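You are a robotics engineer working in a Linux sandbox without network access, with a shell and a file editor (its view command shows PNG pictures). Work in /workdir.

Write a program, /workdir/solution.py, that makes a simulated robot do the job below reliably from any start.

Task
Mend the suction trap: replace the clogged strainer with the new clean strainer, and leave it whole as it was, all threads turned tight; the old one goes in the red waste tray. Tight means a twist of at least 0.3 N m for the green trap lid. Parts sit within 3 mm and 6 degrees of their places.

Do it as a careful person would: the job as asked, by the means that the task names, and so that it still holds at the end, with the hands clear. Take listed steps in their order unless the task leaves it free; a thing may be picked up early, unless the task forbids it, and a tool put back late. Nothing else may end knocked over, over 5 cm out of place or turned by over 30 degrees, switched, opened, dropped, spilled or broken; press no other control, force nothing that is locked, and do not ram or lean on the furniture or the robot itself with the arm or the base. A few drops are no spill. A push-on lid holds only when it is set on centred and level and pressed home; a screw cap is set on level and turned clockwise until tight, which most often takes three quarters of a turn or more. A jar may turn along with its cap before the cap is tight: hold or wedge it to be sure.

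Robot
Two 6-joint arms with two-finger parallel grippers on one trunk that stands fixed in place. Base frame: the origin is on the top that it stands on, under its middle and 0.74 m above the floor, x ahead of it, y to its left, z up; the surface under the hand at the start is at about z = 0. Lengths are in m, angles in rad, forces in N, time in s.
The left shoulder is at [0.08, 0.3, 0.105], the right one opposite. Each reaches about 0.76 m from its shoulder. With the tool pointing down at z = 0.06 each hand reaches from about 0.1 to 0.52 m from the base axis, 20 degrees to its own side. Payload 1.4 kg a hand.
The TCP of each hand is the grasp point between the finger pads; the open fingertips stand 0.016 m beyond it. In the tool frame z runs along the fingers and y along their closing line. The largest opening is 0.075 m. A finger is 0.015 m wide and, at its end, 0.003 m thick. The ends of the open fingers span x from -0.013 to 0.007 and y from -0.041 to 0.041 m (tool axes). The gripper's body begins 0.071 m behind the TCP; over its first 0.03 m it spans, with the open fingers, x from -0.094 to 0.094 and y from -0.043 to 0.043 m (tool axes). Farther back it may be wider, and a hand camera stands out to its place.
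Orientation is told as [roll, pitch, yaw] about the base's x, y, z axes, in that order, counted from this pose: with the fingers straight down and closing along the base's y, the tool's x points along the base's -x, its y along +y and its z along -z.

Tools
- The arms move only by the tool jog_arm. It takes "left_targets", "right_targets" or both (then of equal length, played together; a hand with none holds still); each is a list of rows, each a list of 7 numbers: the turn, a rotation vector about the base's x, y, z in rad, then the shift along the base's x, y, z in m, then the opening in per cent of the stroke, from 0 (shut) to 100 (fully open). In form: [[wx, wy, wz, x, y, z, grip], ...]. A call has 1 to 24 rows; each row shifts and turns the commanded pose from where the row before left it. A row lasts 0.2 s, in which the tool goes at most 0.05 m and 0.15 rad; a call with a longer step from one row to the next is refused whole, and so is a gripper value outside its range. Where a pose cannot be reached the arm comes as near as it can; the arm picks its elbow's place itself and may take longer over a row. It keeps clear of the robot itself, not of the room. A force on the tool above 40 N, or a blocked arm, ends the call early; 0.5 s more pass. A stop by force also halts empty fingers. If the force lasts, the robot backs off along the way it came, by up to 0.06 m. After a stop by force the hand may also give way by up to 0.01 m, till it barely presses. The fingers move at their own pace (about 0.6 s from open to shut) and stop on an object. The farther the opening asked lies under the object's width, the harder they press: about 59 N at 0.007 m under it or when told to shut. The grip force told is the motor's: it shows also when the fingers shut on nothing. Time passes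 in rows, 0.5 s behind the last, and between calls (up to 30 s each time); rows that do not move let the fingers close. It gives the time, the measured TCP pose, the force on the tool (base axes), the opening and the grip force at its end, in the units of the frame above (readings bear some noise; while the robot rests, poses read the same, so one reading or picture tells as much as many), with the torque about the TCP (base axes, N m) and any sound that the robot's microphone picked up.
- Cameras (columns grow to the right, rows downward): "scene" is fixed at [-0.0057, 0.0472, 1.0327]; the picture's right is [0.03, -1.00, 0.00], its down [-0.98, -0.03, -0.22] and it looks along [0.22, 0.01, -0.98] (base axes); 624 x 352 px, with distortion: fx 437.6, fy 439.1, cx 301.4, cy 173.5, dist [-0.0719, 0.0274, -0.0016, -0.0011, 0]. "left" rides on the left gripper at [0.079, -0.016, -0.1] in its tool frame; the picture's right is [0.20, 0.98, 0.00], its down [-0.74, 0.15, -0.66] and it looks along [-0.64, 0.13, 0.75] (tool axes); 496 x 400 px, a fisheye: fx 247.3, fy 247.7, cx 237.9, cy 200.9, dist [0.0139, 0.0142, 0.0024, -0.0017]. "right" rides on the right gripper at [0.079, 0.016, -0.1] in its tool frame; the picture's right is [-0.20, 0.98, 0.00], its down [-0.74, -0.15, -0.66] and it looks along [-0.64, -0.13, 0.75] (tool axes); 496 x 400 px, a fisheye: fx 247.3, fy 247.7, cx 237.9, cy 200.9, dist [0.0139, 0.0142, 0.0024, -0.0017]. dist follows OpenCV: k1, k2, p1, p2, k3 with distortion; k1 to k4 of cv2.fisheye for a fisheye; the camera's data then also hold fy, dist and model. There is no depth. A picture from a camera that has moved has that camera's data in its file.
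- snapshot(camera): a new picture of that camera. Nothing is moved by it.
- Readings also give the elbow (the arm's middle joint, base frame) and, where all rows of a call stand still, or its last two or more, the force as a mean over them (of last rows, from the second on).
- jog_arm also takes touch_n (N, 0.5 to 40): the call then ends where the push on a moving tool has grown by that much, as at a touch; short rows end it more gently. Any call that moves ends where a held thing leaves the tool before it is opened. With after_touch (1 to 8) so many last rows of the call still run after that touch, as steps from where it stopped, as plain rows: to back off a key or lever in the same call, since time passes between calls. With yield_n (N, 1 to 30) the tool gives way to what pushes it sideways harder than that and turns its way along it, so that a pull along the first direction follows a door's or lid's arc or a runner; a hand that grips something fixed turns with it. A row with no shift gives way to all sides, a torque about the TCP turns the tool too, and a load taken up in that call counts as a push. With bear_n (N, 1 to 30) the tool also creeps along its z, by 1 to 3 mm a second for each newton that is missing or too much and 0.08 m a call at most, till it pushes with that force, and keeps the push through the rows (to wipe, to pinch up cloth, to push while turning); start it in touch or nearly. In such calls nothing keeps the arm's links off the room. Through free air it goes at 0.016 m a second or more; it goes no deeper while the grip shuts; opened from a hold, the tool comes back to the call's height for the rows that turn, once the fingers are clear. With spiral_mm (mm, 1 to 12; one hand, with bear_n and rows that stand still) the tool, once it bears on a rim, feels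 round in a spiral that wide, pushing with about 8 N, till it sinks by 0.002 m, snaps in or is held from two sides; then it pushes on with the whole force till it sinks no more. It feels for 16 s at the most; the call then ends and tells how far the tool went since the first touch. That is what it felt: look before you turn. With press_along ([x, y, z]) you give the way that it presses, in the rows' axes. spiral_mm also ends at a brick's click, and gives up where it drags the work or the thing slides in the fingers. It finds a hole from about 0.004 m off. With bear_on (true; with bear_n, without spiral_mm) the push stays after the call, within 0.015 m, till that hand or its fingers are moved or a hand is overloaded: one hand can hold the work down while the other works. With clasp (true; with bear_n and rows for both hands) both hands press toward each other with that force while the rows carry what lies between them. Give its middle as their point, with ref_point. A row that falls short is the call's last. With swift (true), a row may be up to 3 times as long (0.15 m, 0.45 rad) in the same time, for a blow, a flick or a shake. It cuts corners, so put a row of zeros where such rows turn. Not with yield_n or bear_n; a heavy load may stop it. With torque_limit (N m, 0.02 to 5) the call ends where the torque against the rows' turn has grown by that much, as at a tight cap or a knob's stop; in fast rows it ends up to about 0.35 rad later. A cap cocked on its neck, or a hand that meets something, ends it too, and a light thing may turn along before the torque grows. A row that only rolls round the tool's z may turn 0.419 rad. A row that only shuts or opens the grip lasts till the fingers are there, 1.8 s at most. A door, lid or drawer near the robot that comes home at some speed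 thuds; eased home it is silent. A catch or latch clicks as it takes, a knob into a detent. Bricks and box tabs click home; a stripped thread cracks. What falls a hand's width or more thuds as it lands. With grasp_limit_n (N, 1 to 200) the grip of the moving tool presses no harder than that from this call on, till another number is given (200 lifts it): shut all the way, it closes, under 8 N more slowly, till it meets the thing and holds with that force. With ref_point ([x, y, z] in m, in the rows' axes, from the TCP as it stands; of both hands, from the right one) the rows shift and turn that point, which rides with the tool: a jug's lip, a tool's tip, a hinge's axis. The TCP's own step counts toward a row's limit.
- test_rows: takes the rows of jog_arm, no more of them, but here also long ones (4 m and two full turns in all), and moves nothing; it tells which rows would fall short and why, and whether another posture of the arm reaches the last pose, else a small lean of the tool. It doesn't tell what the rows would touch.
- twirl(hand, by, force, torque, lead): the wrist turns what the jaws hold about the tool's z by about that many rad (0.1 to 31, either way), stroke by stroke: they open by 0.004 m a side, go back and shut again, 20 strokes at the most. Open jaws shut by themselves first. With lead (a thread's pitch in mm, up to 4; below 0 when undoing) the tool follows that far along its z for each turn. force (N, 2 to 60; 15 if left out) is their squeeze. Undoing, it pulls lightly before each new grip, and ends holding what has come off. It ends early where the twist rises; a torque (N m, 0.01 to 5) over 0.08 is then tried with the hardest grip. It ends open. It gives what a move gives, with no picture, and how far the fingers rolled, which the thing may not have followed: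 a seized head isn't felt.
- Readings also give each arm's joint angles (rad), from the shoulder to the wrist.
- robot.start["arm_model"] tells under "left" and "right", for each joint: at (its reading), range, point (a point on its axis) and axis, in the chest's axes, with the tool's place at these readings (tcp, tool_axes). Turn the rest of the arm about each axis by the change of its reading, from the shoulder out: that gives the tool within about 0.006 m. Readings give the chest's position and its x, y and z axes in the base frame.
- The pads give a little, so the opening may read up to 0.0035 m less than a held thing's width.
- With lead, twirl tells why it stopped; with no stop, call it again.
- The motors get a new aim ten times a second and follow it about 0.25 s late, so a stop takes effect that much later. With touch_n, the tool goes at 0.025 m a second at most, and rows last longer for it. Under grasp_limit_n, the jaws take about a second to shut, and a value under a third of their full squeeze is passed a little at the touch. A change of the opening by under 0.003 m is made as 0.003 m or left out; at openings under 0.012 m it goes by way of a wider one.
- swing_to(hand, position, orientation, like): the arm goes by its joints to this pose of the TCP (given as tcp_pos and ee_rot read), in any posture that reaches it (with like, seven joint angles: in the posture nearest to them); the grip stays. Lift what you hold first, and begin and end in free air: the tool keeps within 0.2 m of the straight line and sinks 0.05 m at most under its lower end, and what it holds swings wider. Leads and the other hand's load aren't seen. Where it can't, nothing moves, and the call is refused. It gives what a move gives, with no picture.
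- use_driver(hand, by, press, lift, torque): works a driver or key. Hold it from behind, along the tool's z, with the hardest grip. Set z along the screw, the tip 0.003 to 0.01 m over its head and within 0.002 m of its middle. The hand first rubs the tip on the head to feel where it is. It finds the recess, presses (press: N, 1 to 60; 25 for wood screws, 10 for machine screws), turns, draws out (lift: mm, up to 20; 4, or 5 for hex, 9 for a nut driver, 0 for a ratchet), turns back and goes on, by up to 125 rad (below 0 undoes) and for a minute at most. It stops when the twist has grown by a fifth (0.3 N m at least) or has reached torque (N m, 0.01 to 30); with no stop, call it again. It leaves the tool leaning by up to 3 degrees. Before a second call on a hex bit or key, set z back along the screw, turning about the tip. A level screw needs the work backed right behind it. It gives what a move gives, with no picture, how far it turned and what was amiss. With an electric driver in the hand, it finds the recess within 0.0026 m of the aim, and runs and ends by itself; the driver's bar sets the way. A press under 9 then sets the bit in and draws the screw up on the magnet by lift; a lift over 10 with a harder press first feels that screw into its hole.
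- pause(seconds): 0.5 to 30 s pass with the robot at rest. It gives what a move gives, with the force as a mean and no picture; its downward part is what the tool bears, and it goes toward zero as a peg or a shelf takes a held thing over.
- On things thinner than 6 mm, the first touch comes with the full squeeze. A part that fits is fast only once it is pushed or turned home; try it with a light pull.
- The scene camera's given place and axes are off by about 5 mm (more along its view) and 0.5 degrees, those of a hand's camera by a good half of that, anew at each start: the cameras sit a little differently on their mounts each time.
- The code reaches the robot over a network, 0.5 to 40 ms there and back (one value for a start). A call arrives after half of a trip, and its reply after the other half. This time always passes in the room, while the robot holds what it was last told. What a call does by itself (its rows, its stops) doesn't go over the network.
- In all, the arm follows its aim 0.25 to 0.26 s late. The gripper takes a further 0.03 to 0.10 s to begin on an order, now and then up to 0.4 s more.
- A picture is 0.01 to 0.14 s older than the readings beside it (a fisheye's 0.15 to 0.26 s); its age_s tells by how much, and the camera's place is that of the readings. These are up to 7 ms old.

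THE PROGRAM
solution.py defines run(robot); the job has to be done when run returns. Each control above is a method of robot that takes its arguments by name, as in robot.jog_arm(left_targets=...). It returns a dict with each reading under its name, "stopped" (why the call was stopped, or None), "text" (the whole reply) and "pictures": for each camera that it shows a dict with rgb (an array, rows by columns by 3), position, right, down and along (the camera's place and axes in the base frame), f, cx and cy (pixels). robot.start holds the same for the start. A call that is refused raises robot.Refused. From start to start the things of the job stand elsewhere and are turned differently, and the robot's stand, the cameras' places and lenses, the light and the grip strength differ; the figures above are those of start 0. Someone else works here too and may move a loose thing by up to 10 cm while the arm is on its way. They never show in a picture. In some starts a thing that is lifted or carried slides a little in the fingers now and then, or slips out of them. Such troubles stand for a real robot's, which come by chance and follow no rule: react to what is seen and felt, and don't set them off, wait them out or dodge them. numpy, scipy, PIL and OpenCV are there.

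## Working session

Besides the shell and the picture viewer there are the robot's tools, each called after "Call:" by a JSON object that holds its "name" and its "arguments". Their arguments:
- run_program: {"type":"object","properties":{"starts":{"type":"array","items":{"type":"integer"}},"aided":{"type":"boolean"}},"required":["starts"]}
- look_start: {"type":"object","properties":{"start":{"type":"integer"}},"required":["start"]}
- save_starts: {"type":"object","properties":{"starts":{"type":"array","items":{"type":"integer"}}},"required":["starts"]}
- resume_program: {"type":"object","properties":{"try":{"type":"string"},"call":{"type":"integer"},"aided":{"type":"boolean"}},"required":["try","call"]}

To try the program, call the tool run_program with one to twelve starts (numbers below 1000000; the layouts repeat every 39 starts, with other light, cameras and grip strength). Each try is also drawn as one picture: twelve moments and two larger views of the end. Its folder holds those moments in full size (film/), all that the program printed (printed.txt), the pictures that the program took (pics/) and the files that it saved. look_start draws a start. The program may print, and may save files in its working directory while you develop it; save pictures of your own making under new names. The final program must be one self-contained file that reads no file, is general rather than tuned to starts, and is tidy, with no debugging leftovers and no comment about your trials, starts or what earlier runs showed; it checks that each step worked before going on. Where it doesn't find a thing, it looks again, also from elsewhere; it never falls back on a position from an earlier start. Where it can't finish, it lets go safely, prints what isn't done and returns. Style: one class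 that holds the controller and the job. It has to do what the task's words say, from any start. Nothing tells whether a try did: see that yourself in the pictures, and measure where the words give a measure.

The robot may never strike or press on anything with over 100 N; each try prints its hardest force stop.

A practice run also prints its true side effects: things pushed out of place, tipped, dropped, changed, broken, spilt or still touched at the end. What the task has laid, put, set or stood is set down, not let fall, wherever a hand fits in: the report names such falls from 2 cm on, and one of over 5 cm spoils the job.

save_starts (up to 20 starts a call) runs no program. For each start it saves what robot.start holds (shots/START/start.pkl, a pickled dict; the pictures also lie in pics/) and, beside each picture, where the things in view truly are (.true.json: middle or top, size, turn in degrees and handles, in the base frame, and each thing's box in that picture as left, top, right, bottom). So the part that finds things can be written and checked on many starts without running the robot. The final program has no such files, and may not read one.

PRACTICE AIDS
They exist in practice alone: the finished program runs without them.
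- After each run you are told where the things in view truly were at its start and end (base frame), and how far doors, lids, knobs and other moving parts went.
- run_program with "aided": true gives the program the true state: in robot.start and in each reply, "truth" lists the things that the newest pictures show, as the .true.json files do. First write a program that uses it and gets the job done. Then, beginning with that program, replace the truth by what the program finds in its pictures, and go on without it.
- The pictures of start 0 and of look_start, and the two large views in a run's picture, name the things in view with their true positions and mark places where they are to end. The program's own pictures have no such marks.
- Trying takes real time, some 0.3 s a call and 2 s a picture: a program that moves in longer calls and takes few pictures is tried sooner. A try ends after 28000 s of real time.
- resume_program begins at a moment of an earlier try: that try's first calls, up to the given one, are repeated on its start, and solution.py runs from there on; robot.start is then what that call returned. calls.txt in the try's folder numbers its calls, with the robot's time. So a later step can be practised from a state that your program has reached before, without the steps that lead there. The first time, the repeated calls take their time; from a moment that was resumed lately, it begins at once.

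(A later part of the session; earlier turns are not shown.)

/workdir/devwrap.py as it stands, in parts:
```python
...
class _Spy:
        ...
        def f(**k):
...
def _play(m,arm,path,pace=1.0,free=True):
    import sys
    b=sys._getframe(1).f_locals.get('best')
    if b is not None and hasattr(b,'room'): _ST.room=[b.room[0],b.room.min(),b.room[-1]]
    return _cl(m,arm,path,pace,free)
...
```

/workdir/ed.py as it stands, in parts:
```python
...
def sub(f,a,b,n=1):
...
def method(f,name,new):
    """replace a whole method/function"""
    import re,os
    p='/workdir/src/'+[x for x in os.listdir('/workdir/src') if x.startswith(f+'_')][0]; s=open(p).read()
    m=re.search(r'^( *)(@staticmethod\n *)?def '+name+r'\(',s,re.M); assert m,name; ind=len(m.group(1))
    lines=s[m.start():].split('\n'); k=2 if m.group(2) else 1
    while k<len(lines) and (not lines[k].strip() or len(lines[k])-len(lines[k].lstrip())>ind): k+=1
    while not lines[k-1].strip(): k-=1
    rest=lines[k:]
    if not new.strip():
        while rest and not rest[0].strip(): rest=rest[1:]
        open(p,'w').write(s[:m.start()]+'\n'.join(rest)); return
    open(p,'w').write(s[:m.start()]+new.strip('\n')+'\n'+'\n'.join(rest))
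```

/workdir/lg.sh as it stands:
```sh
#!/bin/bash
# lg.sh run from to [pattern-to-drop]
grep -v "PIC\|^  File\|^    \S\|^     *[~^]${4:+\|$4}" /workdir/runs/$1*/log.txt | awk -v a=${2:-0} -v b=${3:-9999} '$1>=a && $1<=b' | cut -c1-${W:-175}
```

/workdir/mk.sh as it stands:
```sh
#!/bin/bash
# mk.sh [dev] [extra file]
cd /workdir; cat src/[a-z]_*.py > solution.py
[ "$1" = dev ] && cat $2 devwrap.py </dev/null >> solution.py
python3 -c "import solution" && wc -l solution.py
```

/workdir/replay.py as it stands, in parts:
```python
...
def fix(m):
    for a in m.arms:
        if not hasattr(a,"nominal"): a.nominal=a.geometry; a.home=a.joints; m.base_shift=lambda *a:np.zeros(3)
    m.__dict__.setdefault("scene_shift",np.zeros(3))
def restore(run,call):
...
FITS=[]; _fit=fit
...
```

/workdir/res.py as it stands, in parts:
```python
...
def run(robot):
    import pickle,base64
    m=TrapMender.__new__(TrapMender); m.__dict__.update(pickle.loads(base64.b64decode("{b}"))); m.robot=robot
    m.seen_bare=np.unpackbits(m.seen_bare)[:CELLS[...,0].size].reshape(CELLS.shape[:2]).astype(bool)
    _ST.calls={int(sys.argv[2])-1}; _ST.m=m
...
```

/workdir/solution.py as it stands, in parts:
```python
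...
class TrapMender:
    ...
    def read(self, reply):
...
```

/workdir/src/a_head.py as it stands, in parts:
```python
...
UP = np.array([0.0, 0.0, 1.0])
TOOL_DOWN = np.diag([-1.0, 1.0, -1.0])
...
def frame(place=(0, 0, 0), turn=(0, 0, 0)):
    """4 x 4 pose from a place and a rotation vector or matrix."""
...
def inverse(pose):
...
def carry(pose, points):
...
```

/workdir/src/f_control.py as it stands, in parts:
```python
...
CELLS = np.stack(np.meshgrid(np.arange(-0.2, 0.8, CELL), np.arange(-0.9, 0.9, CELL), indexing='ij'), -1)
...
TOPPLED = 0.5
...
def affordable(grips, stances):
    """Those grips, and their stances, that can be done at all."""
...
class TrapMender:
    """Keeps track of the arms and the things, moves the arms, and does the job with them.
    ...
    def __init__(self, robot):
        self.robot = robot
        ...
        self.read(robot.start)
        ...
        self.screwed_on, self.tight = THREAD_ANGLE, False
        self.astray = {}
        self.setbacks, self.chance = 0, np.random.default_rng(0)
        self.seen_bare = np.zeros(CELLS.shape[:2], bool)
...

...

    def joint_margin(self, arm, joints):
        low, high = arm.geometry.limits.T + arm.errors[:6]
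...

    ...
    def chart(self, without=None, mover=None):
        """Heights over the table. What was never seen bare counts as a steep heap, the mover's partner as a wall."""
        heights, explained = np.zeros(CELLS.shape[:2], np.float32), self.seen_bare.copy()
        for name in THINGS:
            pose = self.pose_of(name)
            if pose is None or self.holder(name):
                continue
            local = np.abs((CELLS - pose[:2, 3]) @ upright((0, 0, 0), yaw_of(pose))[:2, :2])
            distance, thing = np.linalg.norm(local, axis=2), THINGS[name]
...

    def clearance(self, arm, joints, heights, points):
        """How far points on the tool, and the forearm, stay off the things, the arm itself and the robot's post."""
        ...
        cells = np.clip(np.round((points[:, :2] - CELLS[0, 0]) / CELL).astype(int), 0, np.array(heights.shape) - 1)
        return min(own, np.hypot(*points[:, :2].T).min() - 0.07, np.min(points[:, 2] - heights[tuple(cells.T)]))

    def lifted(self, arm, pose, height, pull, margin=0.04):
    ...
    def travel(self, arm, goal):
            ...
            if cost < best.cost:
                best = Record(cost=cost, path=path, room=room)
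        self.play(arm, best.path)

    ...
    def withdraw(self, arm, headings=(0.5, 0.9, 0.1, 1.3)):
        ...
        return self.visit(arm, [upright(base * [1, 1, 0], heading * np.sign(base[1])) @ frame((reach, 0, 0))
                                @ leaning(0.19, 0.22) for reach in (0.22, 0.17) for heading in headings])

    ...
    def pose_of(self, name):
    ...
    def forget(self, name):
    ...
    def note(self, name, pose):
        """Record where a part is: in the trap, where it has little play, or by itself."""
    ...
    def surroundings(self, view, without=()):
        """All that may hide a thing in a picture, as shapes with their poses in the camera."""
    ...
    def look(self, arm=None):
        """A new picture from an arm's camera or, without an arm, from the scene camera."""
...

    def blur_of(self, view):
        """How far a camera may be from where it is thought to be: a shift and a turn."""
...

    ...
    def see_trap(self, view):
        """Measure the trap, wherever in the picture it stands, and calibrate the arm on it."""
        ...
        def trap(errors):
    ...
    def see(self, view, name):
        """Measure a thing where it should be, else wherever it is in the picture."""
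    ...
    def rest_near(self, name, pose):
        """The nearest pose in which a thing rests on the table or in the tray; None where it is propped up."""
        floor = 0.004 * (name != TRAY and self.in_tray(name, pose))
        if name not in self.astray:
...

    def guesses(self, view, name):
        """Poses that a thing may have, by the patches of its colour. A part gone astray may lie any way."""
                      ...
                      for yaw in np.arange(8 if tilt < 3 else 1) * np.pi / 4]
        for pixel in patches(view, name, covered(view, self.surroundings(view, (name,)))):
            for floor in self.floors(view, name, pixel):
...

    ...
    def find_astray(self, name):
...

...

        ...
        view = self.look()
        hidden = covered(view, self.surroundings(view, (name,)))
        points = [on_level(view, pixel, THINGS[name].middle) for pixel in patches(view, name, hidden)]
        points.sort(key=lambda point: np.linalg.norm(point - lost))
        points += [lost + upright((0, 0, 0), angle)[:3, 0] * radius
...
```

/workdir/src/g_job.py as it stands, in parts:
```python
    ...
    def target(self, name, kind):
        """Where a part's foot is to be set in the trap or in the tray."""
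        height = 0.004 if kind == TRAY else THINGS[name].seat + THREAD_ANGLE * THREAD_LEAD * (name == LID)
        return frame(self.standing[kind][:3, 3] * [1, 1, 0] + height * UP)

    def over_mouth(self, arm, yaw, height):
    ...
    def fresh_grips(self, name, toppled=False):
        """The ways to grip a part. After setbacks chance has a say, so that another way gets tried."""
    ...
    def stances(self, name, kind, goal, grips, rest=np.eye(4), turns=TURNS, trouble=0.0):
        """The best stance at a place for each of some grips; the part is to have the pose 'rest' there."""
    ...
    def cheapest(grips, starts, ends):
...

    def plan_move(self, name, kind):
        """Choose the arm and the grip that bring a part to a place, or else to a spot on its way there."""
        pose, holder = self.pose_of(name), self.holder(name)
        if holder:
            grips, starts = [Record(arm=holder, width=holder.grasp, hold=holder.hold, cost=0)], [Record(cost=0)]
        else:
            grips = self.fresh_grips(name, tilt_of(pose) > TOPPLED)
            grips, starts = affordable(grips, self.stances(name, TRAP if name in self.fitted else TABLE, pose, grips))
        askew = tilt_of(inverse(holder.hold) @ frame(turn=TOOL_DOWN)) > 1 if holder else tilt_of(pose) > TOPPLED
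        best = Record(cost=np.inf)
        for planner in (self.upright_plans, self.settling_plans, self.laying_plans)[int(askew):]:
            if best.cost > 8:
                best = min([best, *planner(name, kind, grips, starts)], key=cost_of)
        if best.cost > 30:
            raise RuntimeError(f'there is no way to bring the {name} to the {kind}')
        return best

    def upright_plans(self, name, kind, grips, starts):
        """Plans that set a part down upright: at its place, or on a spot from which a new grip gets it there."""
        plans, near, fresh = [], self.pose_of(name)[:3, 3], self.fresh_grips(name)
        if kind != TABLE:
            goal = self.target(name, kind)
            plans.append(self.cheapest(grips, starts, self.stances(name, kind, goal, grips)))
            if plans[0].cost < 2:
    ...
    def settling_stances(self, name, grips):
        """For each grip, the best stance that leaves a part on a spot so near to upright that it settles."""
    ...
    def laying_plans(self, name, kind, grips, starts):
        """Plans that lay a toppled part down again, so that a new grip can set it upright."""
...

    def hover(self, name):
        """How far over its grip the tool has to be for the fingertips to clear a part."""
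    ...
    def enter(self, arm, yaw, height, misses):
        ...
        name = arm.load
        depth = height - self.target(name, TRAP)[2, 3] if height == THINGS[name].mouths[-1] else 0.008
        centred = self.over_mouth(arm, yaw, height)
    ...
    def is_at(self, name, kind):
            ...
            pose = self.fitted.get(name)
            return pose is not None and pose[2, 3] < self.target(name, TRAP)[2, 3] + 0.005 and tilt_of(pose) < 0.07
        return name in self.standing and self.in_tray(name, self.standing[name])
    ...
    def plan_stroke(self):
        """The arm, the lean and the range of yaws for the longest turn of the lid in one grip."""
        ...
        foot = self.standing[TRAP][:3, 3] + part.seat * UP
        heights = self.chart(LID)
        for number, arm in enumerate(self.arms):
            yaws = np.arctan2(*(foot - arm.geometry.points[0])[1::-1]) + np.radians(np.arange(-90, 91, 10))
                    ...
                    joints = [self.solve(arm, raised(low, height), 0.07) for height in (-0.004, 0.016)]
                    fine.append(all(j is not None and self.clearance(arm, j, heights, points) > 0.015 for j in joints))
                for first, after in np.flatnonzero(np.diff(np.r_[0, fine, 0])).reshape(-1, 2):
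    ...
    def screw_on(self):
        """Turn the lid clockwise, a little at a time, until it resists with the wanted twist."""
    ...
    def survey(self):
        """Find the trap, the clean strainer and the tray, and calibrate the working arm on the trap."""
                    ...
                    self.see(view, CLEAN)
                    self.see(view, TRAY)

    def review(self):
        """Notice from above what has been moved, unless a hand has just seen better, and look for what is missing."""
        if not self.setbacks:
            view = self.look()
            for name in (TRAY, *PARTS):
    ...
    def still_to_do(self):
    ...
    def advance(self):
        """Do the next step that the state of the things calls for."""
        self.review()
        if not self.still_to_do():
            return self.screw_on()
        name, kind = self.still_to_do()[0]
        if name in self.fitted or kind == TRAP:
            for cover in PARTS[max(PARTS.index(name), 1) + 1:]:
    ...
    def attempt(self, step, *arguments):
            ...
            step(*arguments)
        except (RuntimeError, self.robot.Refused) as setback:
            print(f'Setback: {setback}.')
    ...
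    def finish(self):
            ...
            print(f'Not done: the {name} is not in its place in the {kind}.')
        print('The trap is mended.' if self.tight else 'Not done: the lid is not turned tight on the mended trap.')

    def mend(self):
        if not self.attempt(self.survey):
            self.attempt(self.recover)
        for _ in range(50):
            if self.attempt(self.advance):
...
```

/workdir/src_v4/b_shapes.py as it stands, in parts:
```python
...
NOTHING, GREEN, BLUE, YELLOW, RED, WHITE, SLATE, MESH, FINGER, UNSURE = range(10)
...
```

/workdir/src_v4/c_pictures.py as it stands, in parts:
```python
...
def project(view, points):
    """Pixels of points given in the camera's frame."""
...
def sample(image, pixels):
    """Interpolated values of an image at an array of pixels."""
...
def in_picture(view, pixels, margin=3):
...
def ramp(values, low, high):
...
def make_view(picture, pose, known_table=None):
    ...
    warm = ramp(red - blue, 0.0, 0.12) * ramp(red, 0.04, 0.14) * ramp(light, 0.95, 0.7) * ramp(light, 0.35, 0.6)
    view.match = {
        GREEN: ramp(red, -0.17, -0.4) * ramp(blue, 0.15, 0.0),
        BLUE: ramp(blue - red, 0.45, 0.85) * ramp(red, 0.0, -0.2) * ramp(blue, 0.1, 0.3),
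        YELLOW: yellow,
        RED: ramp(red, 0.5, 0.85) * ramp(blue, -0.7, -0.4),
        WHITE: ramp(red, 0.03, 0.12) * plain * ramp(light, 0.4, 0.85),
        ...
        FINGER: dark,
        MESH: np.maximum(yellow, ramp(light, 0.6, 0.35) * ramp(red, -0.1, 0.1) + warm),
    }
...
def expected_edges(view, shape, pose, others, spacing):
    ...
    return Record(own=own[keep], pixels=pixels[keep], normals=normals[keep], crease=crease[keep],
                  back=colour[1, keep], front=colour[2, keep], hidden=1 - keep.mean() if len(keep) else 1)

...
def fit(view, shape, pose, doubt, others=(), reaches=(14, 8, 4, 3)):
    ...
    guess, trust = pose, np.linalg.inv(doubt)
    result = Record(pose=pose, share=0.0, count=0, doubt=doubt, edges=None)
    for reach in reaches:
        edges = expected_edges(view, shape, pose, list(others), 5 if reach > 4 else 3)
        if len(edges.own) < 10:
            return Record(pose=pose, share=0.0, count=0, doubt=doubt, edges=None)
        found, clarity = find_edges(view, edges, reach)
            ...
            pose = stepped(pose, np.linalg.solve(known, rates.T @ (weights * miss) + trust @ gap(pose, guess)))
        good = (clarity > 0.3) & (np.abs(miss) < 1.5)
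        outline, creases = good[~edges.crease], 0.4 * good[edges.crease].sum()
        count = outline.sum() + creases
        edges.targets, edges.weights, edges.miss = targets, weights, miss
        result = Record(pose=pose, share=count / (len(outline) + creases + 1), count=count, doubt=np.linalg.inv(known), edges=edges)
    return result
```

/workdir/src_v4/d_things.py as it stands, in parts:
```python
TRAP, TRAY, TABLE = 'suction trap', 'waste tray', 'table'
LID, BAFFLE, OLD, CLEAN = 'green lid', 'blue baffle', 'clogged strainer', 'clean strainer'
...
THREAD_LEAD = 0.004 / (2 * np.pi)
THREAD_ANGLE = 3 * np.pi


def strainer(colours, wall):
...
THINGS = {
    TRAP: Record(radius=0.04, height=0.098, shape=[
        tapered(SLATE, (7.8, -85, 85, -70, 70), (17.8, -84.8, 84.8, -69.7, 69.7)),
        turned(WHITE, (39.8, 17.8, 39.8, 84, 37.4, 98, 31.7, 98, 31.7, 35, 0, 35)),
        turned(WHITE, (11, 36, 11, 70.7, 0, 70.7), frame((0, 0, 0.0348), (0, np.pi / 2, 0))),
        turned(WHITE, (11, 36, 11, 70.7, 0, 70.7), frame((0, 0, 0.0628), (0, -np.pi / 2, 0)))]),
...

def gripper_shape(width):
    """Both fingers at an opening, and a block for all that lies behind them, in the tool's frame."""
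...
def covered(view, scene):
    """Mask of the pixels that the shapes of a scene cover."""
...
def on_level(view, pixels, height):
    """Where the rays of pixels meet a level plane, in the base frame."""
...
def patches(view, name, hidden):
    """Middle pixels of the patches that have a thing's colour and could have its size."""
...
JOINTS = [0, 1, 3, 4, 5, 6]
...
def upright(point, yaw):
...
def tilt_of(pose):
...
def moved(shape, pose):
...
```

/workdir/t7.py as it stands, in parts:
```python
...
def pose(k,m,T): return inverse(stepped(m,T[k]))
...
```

View /workdir/runs/031_start22/film.png

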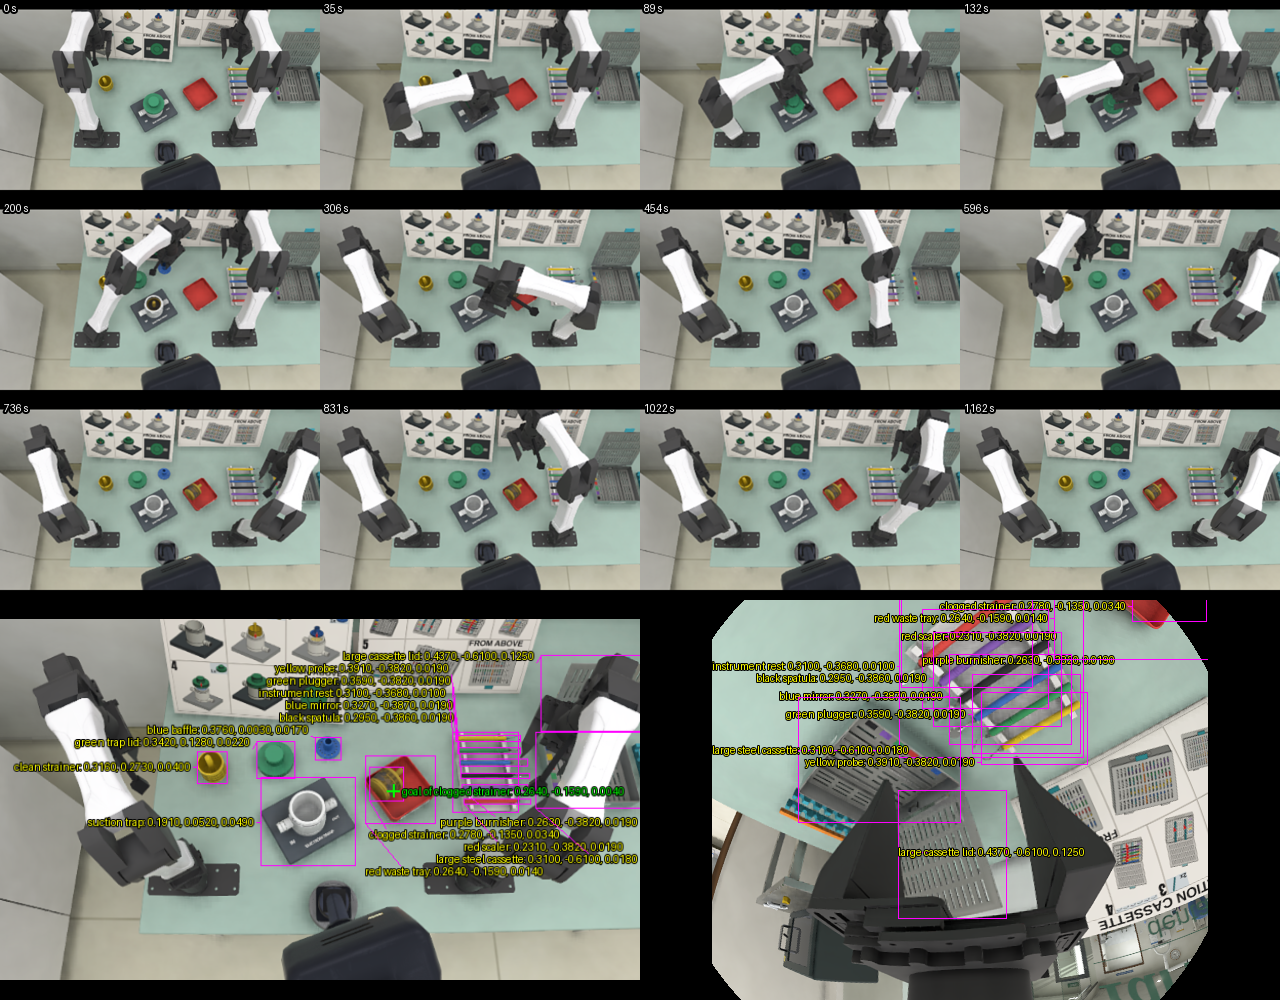

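```bash
cd /workdir && W=140 ./lg.sh 031_start22 137 175 | grep "see\|travel" | head -14; cat t36.py | head -30
```

```text
 141  256.4   travel left to [254 399 190] miss [-1.1 1.6 -0.1 -10.1 1.6 13.9] room [83.7 60.4 60.4]
 143  263.5  travel right to [240 -147 170] miss [2.3 -2.3 0.4 -11.9 -11.6 6.1] room [58.2 27.3 63.3]
 144  263.5  see_trap True 0.75/0.73/1.00 0.88/0.77/1.00 (2) at [188 54 0] tilt 0.0 err [-3.2 2.2 0.0] ttilt 0 yaw -59.1/-60.0
 144  263.5  see clogged strainer False x (35) -
 144  263.5  see_astray clogged strainer False  -
 145  266.5   travel left to [254 399 190] miss [0.6 -1.6 1.5 1.5 -3.1 -8.3] room [60.4 60.4 60.4]
 147  273.5   travel right to [191 -475 190] miss [0.6 0.7 0.1 0.2 -1.2 -5.5] room [66.6 32.5 60.3]
 149  277.6  travel right to [365 -359 170] miss [-0.5 -1.4 -1.5 -0.0 6.1 -1.7] room [63.0 19.0 19.0]
 150  277.6  see_trap False x (7) at [188 54 0] tilt 0.0 err [-3.2 2.2 0.0] ttilt 0 yaw -59.1/-60.0
 150  277.6  see clogged strainer False x (50) -
 150  277.6  see_astray clogged strainer False  -
 151  283.6  travel right to [376 -141 170] miss [2.9 2.8 -1.6 -3.4 -6.2 -1.9] room [47.3 21.2 92.8]
 152  283.6  see_trap True 0.80/0.82/0.28 at [189 52 0] tilt 0.0 err [-2.0 -0.1 0.0] ttilt 0 yaw -59.2/-60.0
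 152  283.6  see clogged strainer False x (35) -
from replay import *
import re
for run,lo,hi,tr in (('027_start21',142,215,(0.363,-0.038)),('027_start14',137,212,(.343,.196))):
    for l in open(f'runs/{run}/log.txt'):
        w=l.split()
        if len(w)>5 and w[2]=='see' and w[3]=='clogged' and lo<int(w[0])<hi:
            c=int(w[0]); m,v=restore(run,c); FITS.clear()
            if not v.arm: continue
            m.forget(OLD); m.astray[OLD]=0
            px=project(v,carry(inverse(v.pose),(*tr,.03)))
            ok=m.see(v,OLD); p=m.pose_of(OLD)
            print(c,v.arm.side[0],int(in_picture(v,px,25)),'%.2f'%max([f.share for f in FITS]+[0]),ok and ((1000*(middle_of(OLD,p)[:2]-tr)).round(),int(np.degrees(tilt_of(p)))),end=' | ')
    print()
```

```bash
cd /workdir && python3 - <<'EOF'
import cv2,glob,numpy as np
fs=sorted(glob.glob('runs/031_start25/film/*.png'))
ims=[cv2.resize(cv2.imread(f),(480,270)) for f in fs[4:8]]
cv2.imwrite('v.png',np.vstack([np.hstack(ims[:2]),np.hstack(ims[2:])]))
EOF
```

```text
(no output)
```

View /workdir/v.png

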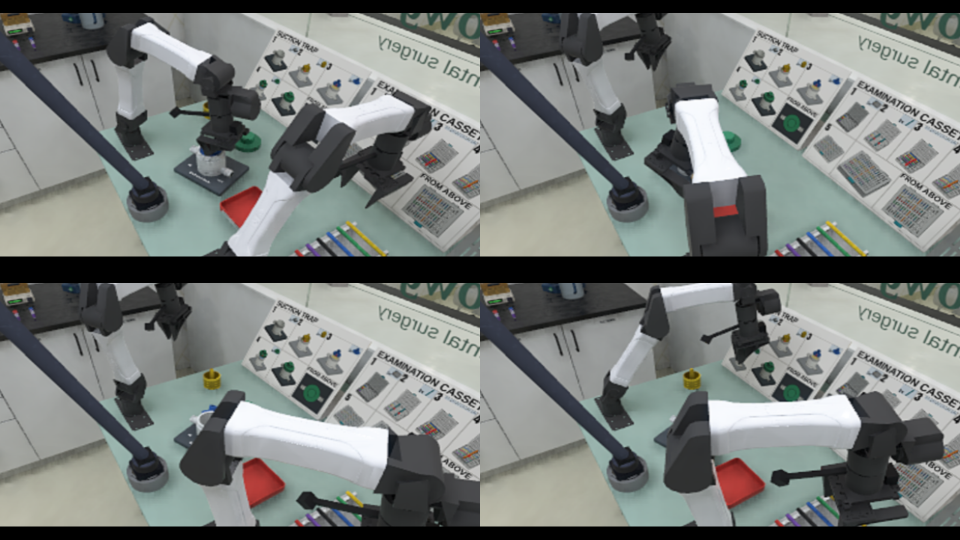

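```bash
cd /workdir && ls runs/031_start25/pics | tail -2; cat > t44.py <<'EOF'
from replay import *
ims=[]
for c in (144,152):
    m,v=restore('031_start22',c); m.see_trap(v); FITS.clear()
    m.see(v,OLD); best=sorted(FITS,key=lambda f:-f.share)[:2]
    px=project(v,carry(inverse(v.pose),(.278,-.135,.034))).astype(int)
    print(c,px,[(round(f.share,2),np.round((v.pose@f.pose)[:3,3]*1000),round(np.degrees(tilt_of(v.pose@f.pose)))) for f in best],len(FITS),patches(v,OLD,covered(v,m.surroundings(v,(OLD,)))))
    def crop(im): 
        im=cv2.copyMakeBorder(im,80,80,80,80,0); return cv2.resize(im[px[1]+10:px[1]+150,px[0]+10:px[0]+150],(300,300))
    g=lambda a:cv2.cvtColor((255*a).astype(np.uint8),cv2.COLOR_GRAY2BGR)
    rgb=np.clip(v.rgb[...,::-1],0,255).astype(np.uint8).copy(); o=rgb.copy()
    for p in best[0].edges.pixels: o[int(p[1]),int(p[0])]=(255,255,0)
    ims.append(np.hstack([crop(rgb),crop(o),crop(g(v.match[YELLOW])),crop(g(v.match[MESH]))]))
cv2.imwrite('v.png',np.vstack(ims))
EOF
python3 t44.py
```

```text
534_right.json
534_right.png
144 [216 129] [(np.float64(0.24), array([ 337., -339.,    8.]), 37), (np.float64(0.15), array([ 418., -349.,   59.]), 131)] 25 [array([ 35.6944, 145.8191])]
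152 [272  -3] [(np.float64(0.14), array([ 389., -384.,   57.]), 130), (np.float64(0.13), array([ 348., -356.,   31.]), 88)] 25 [array([44.3775, 79.9323])]
```

View /workdir/v.png

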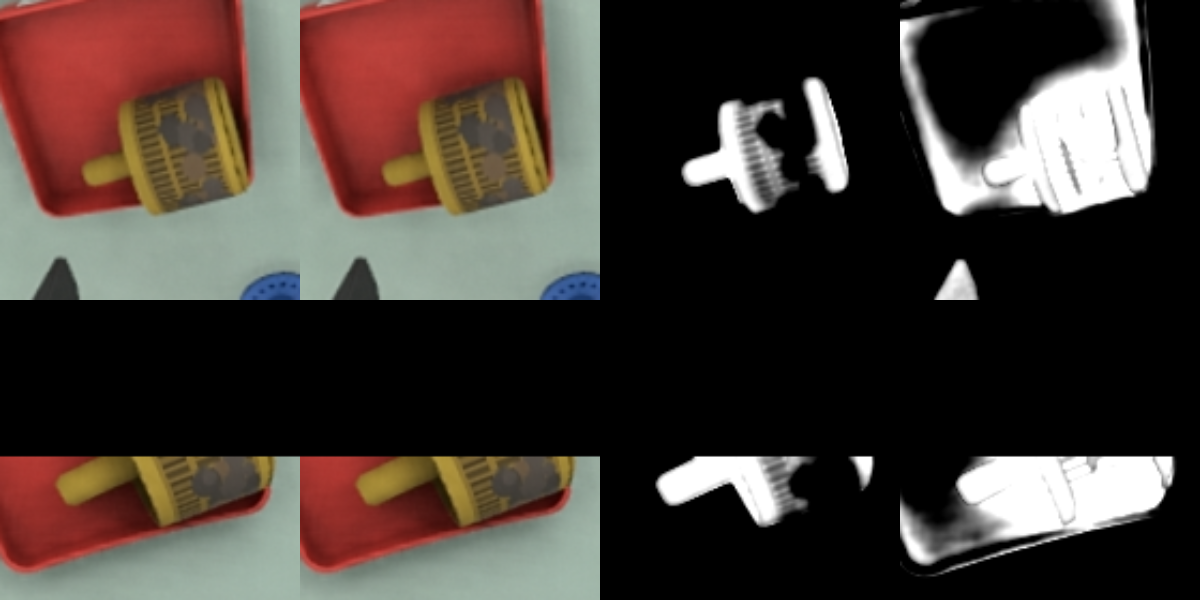

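```bash
cd /workdir && cat > p2.py <<'EOF'
from ed import *
sub('f',"""        return min(own, np.hypot(*points[:, :2].T).min() - 0.07, np.min(points[:, 2] - heights[tuple(cells.T)]))
""","""        post = np.min(np.hypot(*points[:, :2].T) - np.where(points[:, 2] < 0.14, 0.05, 0.03))
        return min(own, post, np.min(points[:, 2] - heights[tuple(cells.T)]))
""")
sub('f',"for pixel in patches(view, name, covered(view, self.surroundings(view, (name,)))):","for pixel in self.patches_of(view, name):")
sub('f',"""        hidden = covered(view, self.surroundings(view, (name,)))
        points = [on_level(view, pixel, THINGS[name].middle) for pixel in patches(view, name, hidden)]
""","""        points = [on_level(view, pixel, THINGS[name].middle) for pixel in self.patches_of(view, name)]
""")
sub('f','''    def guesses(self, view, name):''','''    def patches_of(self, view, name):
        """The patches of a thing's colour that no arm or other part accounts for."""
        return patches(view, name, covered(view, self.surroundings(view, (name, TRAP, TRAY))))

    def guesses(self, view, name):''')
sub('c',"""    view.match = {
""","""    scarlet = ramp(red, 0.5, 0.85) * ramp(blue, -0.7, -0.4)
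    view.match = {
""")
sub('c',"RED: ramp(red, 0.5, 0.85) * ramp(blue, -0.7, -0.4),","RED: scarlet,")
sub('c',"MESH: np.maximum(yellow, ramp(light, 0.6, 0.35) * ramp(red, -0.1, 0.1) + warm),","MESH: np.maximum(yellow, np.minimum(ramp(light, 0.6, 0.35) * ramp(red, -0.1, 0.1) + warm, 1 - scarlet)),")
sub('g',"""        heights = self.chart(LID)
""","""        heights, margin = self.chart(LID), 0.015 - 0.004 * min(self.setbacks, 3)
""")
sub('g',"self.clearance(arm, j, heights, points) > 0.015 for j in joints))","self.clearance(arm, j, heights, points) > margin for j in joints))")
sub('g',"""                    self.see(view, TRAY)

""","""                    self.see(view, TRAY)
        if not arm.calibrated:
            self.forget(TRAP)
            raise RuntimeError(f'the {TRAP} is not where it should be')

""")
sub('g',"""        for name in THINGS:
            if self.pose_of(name) is None:
                search = self.find_astray if name in self.astray else self.find
                search(name)
""","""        if OLD in self.astray and self.pose_of(OLD) is None and self.setbacks > 2:
            self.given_up = OLD
        for name in THINGS:
            if self.pose_of(name) is None and name != self.given_up:
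                search = self.find_astray if name in self.astray else self.find
                search(name)
""")
sub('g',"""        self.review()
        if not self.still_to_do():
            return self.screw_on()
        name, kind = self.still_to_do()[0]
""","""        if not any(arm.calibrated for arm in self.arms):
            return self.survey()
        self.review()
        name, kind = next((step for step in self.still_to_do() if step[0] != self.given_up), (None, None))
        if not name:
            return self.screw_on()
""")
sub('g',"""        if not self.attempt(self.survey):
            self.attempt(self.recover)
""","")
sub('g',"print('The trap is mended.' if self.tight else 'Not done: the lid is not turned tight on the mended trap.')","print('The trap is closed and its lid is tight.' if self.tight else 'Not done: the lid is not turned tight.')")
sub('f',"self.astray = {}\n","self.astray, self.given_up = {}, None\n")
EOF
python3 p2.py; sed -i 's/    m.__dict__.setdefault("scene_shift",np.zeros(3))/&; m.__dict__.setdefault("given_up",None)/' replay.py; sed -i 's/m.robot=robot$/m.robot=robot; m.__dict__.setdefault("given_up",None)/' res.py
python3 t44.py; python3 t36.py; cat dev.py | head -40
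```

```text
144 [217 128] [(np.float64(0.88), array([ 253., -103.,   33.]), 91), (np.float64(0.47), array([ 285., -108.,   48.]), 136)] 50 [array([ 35.6944, 145.8191])]
152 [272  -3] [(np.float64(0.34), array([ 265., -124.,   54.]), 135), (np.float64(0.34), array([ 260., -110.,   28.]), 93)] 50 [array([44.3775, 79.9323])]
145 l 1 0.96 (array([  7., -39.]), 89) | 151 r 0 0.15 False | 153 r 0 0.00 False | 156 l 1 0.83 (array([  6., -37.]), 89) | 158 l 1 0.85 (array([  5., -39.]), 89) | 163 r 1 0.83 (array([  4., -29.]), 89) | 169 r 1 0.93 (array([ -1., -31.]), 89) | 171 r 1 0.88 (array([ -1., -29.]), 89) | 174 r 1 0.73 (array([ -1., -29.]), 89) | 178 r 1 0.94 (array([  5., -30.]), 89) | 184 l 1 0.00 False | 187 l 1 0.81 (array([  4., -37.]), 89) | 192 r 1 0.96 (array([ -2., -32.]), 89) | 196 r 1 0.90 (array([ -2., -29.]), 89) | 198 r 1 0.77 (array([ -2., -30.]), 89) | 202 r 1 0.95 (array([  6., -30.]), 89) | 207 l 1 0.00 False | 210 l 1 0.83 (array([  4., -37.]), 89) | 214 r 1 0.94 (array([ -3., -33.]), 89) | 
140 l 1 0.64 (array([18., -6.]), 89) | 145 l 0 0.20 False | 147 l 0 0.91 (array([ 38., -11.]), 89) | 149 l 1 0.67 (array([19., -5.]), 89) | 151 l 1 0.89 (array([36., -8.]), 89) | 159 r 1 0.60 (array([13., -2.]), 88) | 164 l 1 0.97 (array([ 38., -11.]), 89) | 170 r 1 0.83 (array([32.,  1.]), 89) | 173 r 1 0.82 (array([41., -6.]), 89) | 176 r 1 0.79 (array([42., -8.]), 89) | 180 r 1 0.72 (array([41., -8.]), 89) | 185 l 1 0.94 (array([38., -9.]), 89) | 191 r 1 0.81 (array([37., -6.]), 89) | 194 r 1 0.84 (array([43., -5.]), 89) | 197 r 1 0.76 (array([42., -6.]), 89) | 200 r 1 0.69 (array([42., -6.]), 89) | 205 l 1 0.73 (array([19., -6.]), 89) | 211 r 1 0.86 (array([40., -2.]), 89) | 
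import pickle,glob,json,sys,time
def _load():
    import os
    for f in sorted(glob.glob('/workdir/src/[a-e]_*.py')): exec(compile(open(f).read(),f,'exec'),globals())
_load()
np.set_printoptions(precision=4,suppress=True,linewidth=160)
def campose(p):
    R=np.array([p['right'],p['down'],p['along']]).T; u,_,v=np.linalg.svd(R)
    return frame(p['position'],u@v)
def toolpose(o,h='left'): return frame(o[h+'_tcp_pos'],Rotation.from_euler('xyz',o[h+'_ee_rot']).as_matrix()@TOOL_DOWN)
def snaps(run,cam='left'):
    L=pickle.load(open(f'/workdir/runs/{run}/log.pkl','rb')); last=None; out=[]
    for l in L:
        if l[0]=='snap':
            if l[1]==cam: out.append(Record(pic=l[2]['pictures'][cam],read=last,truth={t['name']:t for t in l[2].get('truth',[]) if 'centre' in t}))
        elif l[0]!='rec' and 'left_tcp_pos' in l[2]: last=l[2]
    return out
def draw(view,fits,S=3):
    im=cv2.resize(np.clip(view.rgb,0,255).astype(np.uint8)[...,::-1],None,fx=S,fy=S,interpolation=cv2.INTER_CUBIC)
    for f in fits:
        e=f.edges
        if e is None: continue
        px=project(view,carry(f.pose,e.own))
        for p,w,m,c in zip(px,e.weights,e.miss,e.crease):
            col=((255,255,0) if c else (255,0,255)) if w>.03 else (0,0,255)
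            cv2.circle(im,tuple(((p+.5)*S*4-2).round().astype(int)),5,col,-1,cv2.LINE_AA,2)
    return im
def sheet(ims,cols=3,S=520,out='/workdir/viz/m.png'):
    ims=[cv2.resize(i,(S,int(S*i.shape[0]/i.shape[1])),interpolation=cv2.INTER_AREA) for i in ims]
    H=max(i.shape[0] for i in ims); ims=[cv2.copyMakeBorder(i,0,H-i.shape[0],0,0,0) for i in ims]
    while len(ims)%cols: ims.append(np.zeros_like(ims[0]))
    cv2.imwrite(out,np.vstack([np.hstack(ims[i:i+cols]) for i in range(0,len(ims),cols)]))
def cut(im,view,f,pad=12,S=3):
    px=project(view,carry(f.pose,f.edges.own)); c=(px.min(0)+px.max(0))/2; h=int(((px.max(0)-px.min(0)).max()/2+pad)*S); x,y=(c*S).astype(int)+900
    return cv2.copyMakeBorder(im,900,900,900,900,0)[y-h:y+h,x-h:x+h]
```

```bash
cd /workdir && cat > p3.py <<'EOF'
from ed import *
sub('g','''        height = 0.004 if kind == TRAY else THINGS[name].seat + THREAD_ANGLE * THREAD_LEAD * (name == LID)
        return frame(self.standing[kind][:3, 3] * [1, 1, 0] + height * UP)
''','''        return frame(self.standing[kind][:3, 3] * [1, 1, 0] + (TRAY_FLOOR if kind == TRAY else loose_seat(name)) * UP)
''')
sub('g',"pose[2, 3] < self.target(name, TRAP)[2, 3] + 0.005","pose[2, 3] < loose_seat(name) + 0.005")
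sub('g',"depth = height - self.target(name, TRAP)[2, 3] if","depth = height - loose_seat(name) if")
sub('f',"floor = 0.004 * (name != TRAY","floor = TRAY_FLOOR * (name != TRAY")
sub('d',"THREAD_ANGLE = 3 * np.pi\n","THREAD_ANGLE = 3 * np.pi\nTRAY_FLOOR = 0.004\n")
sub('d','''def gripper_shape(width):''','''def loose_seat(name):
    """The height of a part's foot when it is set into the trap; the lid then rests on the top of its thread."""
    return THINGS[name].seat + THREAD_ANGLE * THREAD_LEAD * (name == LID)


def gripper_shape(width):''')
sub('g',"except (RuntimeError, self.robot.Refused) as setback:","except (RuntimeError, LookupError, ValueError, self.robot.Refused) as setback:")
EOF
python3 p3.py; ls shots | wc -l; cat > t45.py <<'EOF'
from replay import *
def truth(s):
    T={}
    for f in glob.glob(f'shots/{s}/pics/*.true.json'):
        d=json.load(open(f)); d=d if isinstance(d,list) else d.get('things',d)
        for t in d:
            if 'centre' in t: T[t['name']]=t
    return T
TRAYS={1:(.2,.2),4:(.25,.2),13:(.25,.15)}
class R:
    Refused=KeyError
    def snapshot(s,camera): return s.start
def sim(s,seed,J):
    r=R(); r.start=pickle.load(open(f'shots/{s}/start.pkl','rb')); m=TrapMender(r); T=truth(s); g=np.random.default_rng(seed*100+s)
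    for a in (None,*m.arms): m.look(a)
    m.seen_bare|=(CELLS[...,0]>0.04)&(CELLS[...,0]<0.43)&(np.abs(CELLS[...,1]-T['suction trap']['centre'][1]-0.05)<0.28)&(np.abs(CELLS[...,1]-T['instrument rest']['centre'][1])>0.1 if 'instrument rest' in T else True)
    for n,k in ((TRAP,'suction trap'),(CLEAN,'clean strainer'),(TRAY,'red waste tray')):
        t=T.get(k) or {'centre':TRAYS[s],'yaw':0}
        m.standing[n]=upright((*(np.array(t['centre'][:2])+g.uniform(-J,J,2)),0),np.radians(t['yaw']))
    out=[]
    try:
        k=m.plan_stroke(); out.append('%s%2.0f %.1f'%(k.arm.side[0],np.degrees(np.arctan2(-k.hold[0,2],-k.hold[2,2])),k.high-k.low)); worst=0
        for name,kind in ((LID,TABLE),(BAFFLE,TABLE),(OLD,TRAY),(CLEAN,TRAP),(BAFFLE,TRAP),(LID,TRAP)):
            for _ in range(3):
                p=m.plan_move(name,kind); out.append('%s%.1f'%(p.grip.arm.side[0],p.cost)); worst=max(worst,p.cost); m.note(name,p.end.goal)
                if p.end.kind==kind: break
                out[-1]+='>'
    except RuntimeError as e: out.append(str(e)); worst=99; k=None
    if worst>3 or not k or k.high-k.low<1.3 or k.arm.side!='left': print(s,seed,np.round(m.standing[TRAP][:2,3]*1000),*out,flush=True)
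for seed in map(int,sys.argv[1:]):
    for s in range(39): sim(s,seed,0.025 if seed else 0)
EOF
(timeout 550 python3 t45.py 0 1 > o1.txt 2>&1 &); timeout 550 python3 t45.py 2 3 > o2.txt 2>&1; sleep 5; cat o1.txt o2.txt
```

```text
40
```

```bash
cd /workdir && sed -i 's/if worst>3 or not k or k.high-k.low<1.3/if worst>float(os.environ.get("W",3)) or not k or k.high-k.low<1.5/; s/0.025 if seed else 0/(0.025 if seed<10 else 0.045) if seed else 0/' t45.py; (W=1.6 timeout 550 python3 t45.py 0 4 > o1.txt 2>&1 &); time W=2.5 timeout 550 python3 t45.py 10 11 > o2.txt 2>&1; sleep 8; cat o1.txt; echo; cat o2.txt
```

```text
real	5m31.597s
user	4m49.735s
sys	0m5.163s
```

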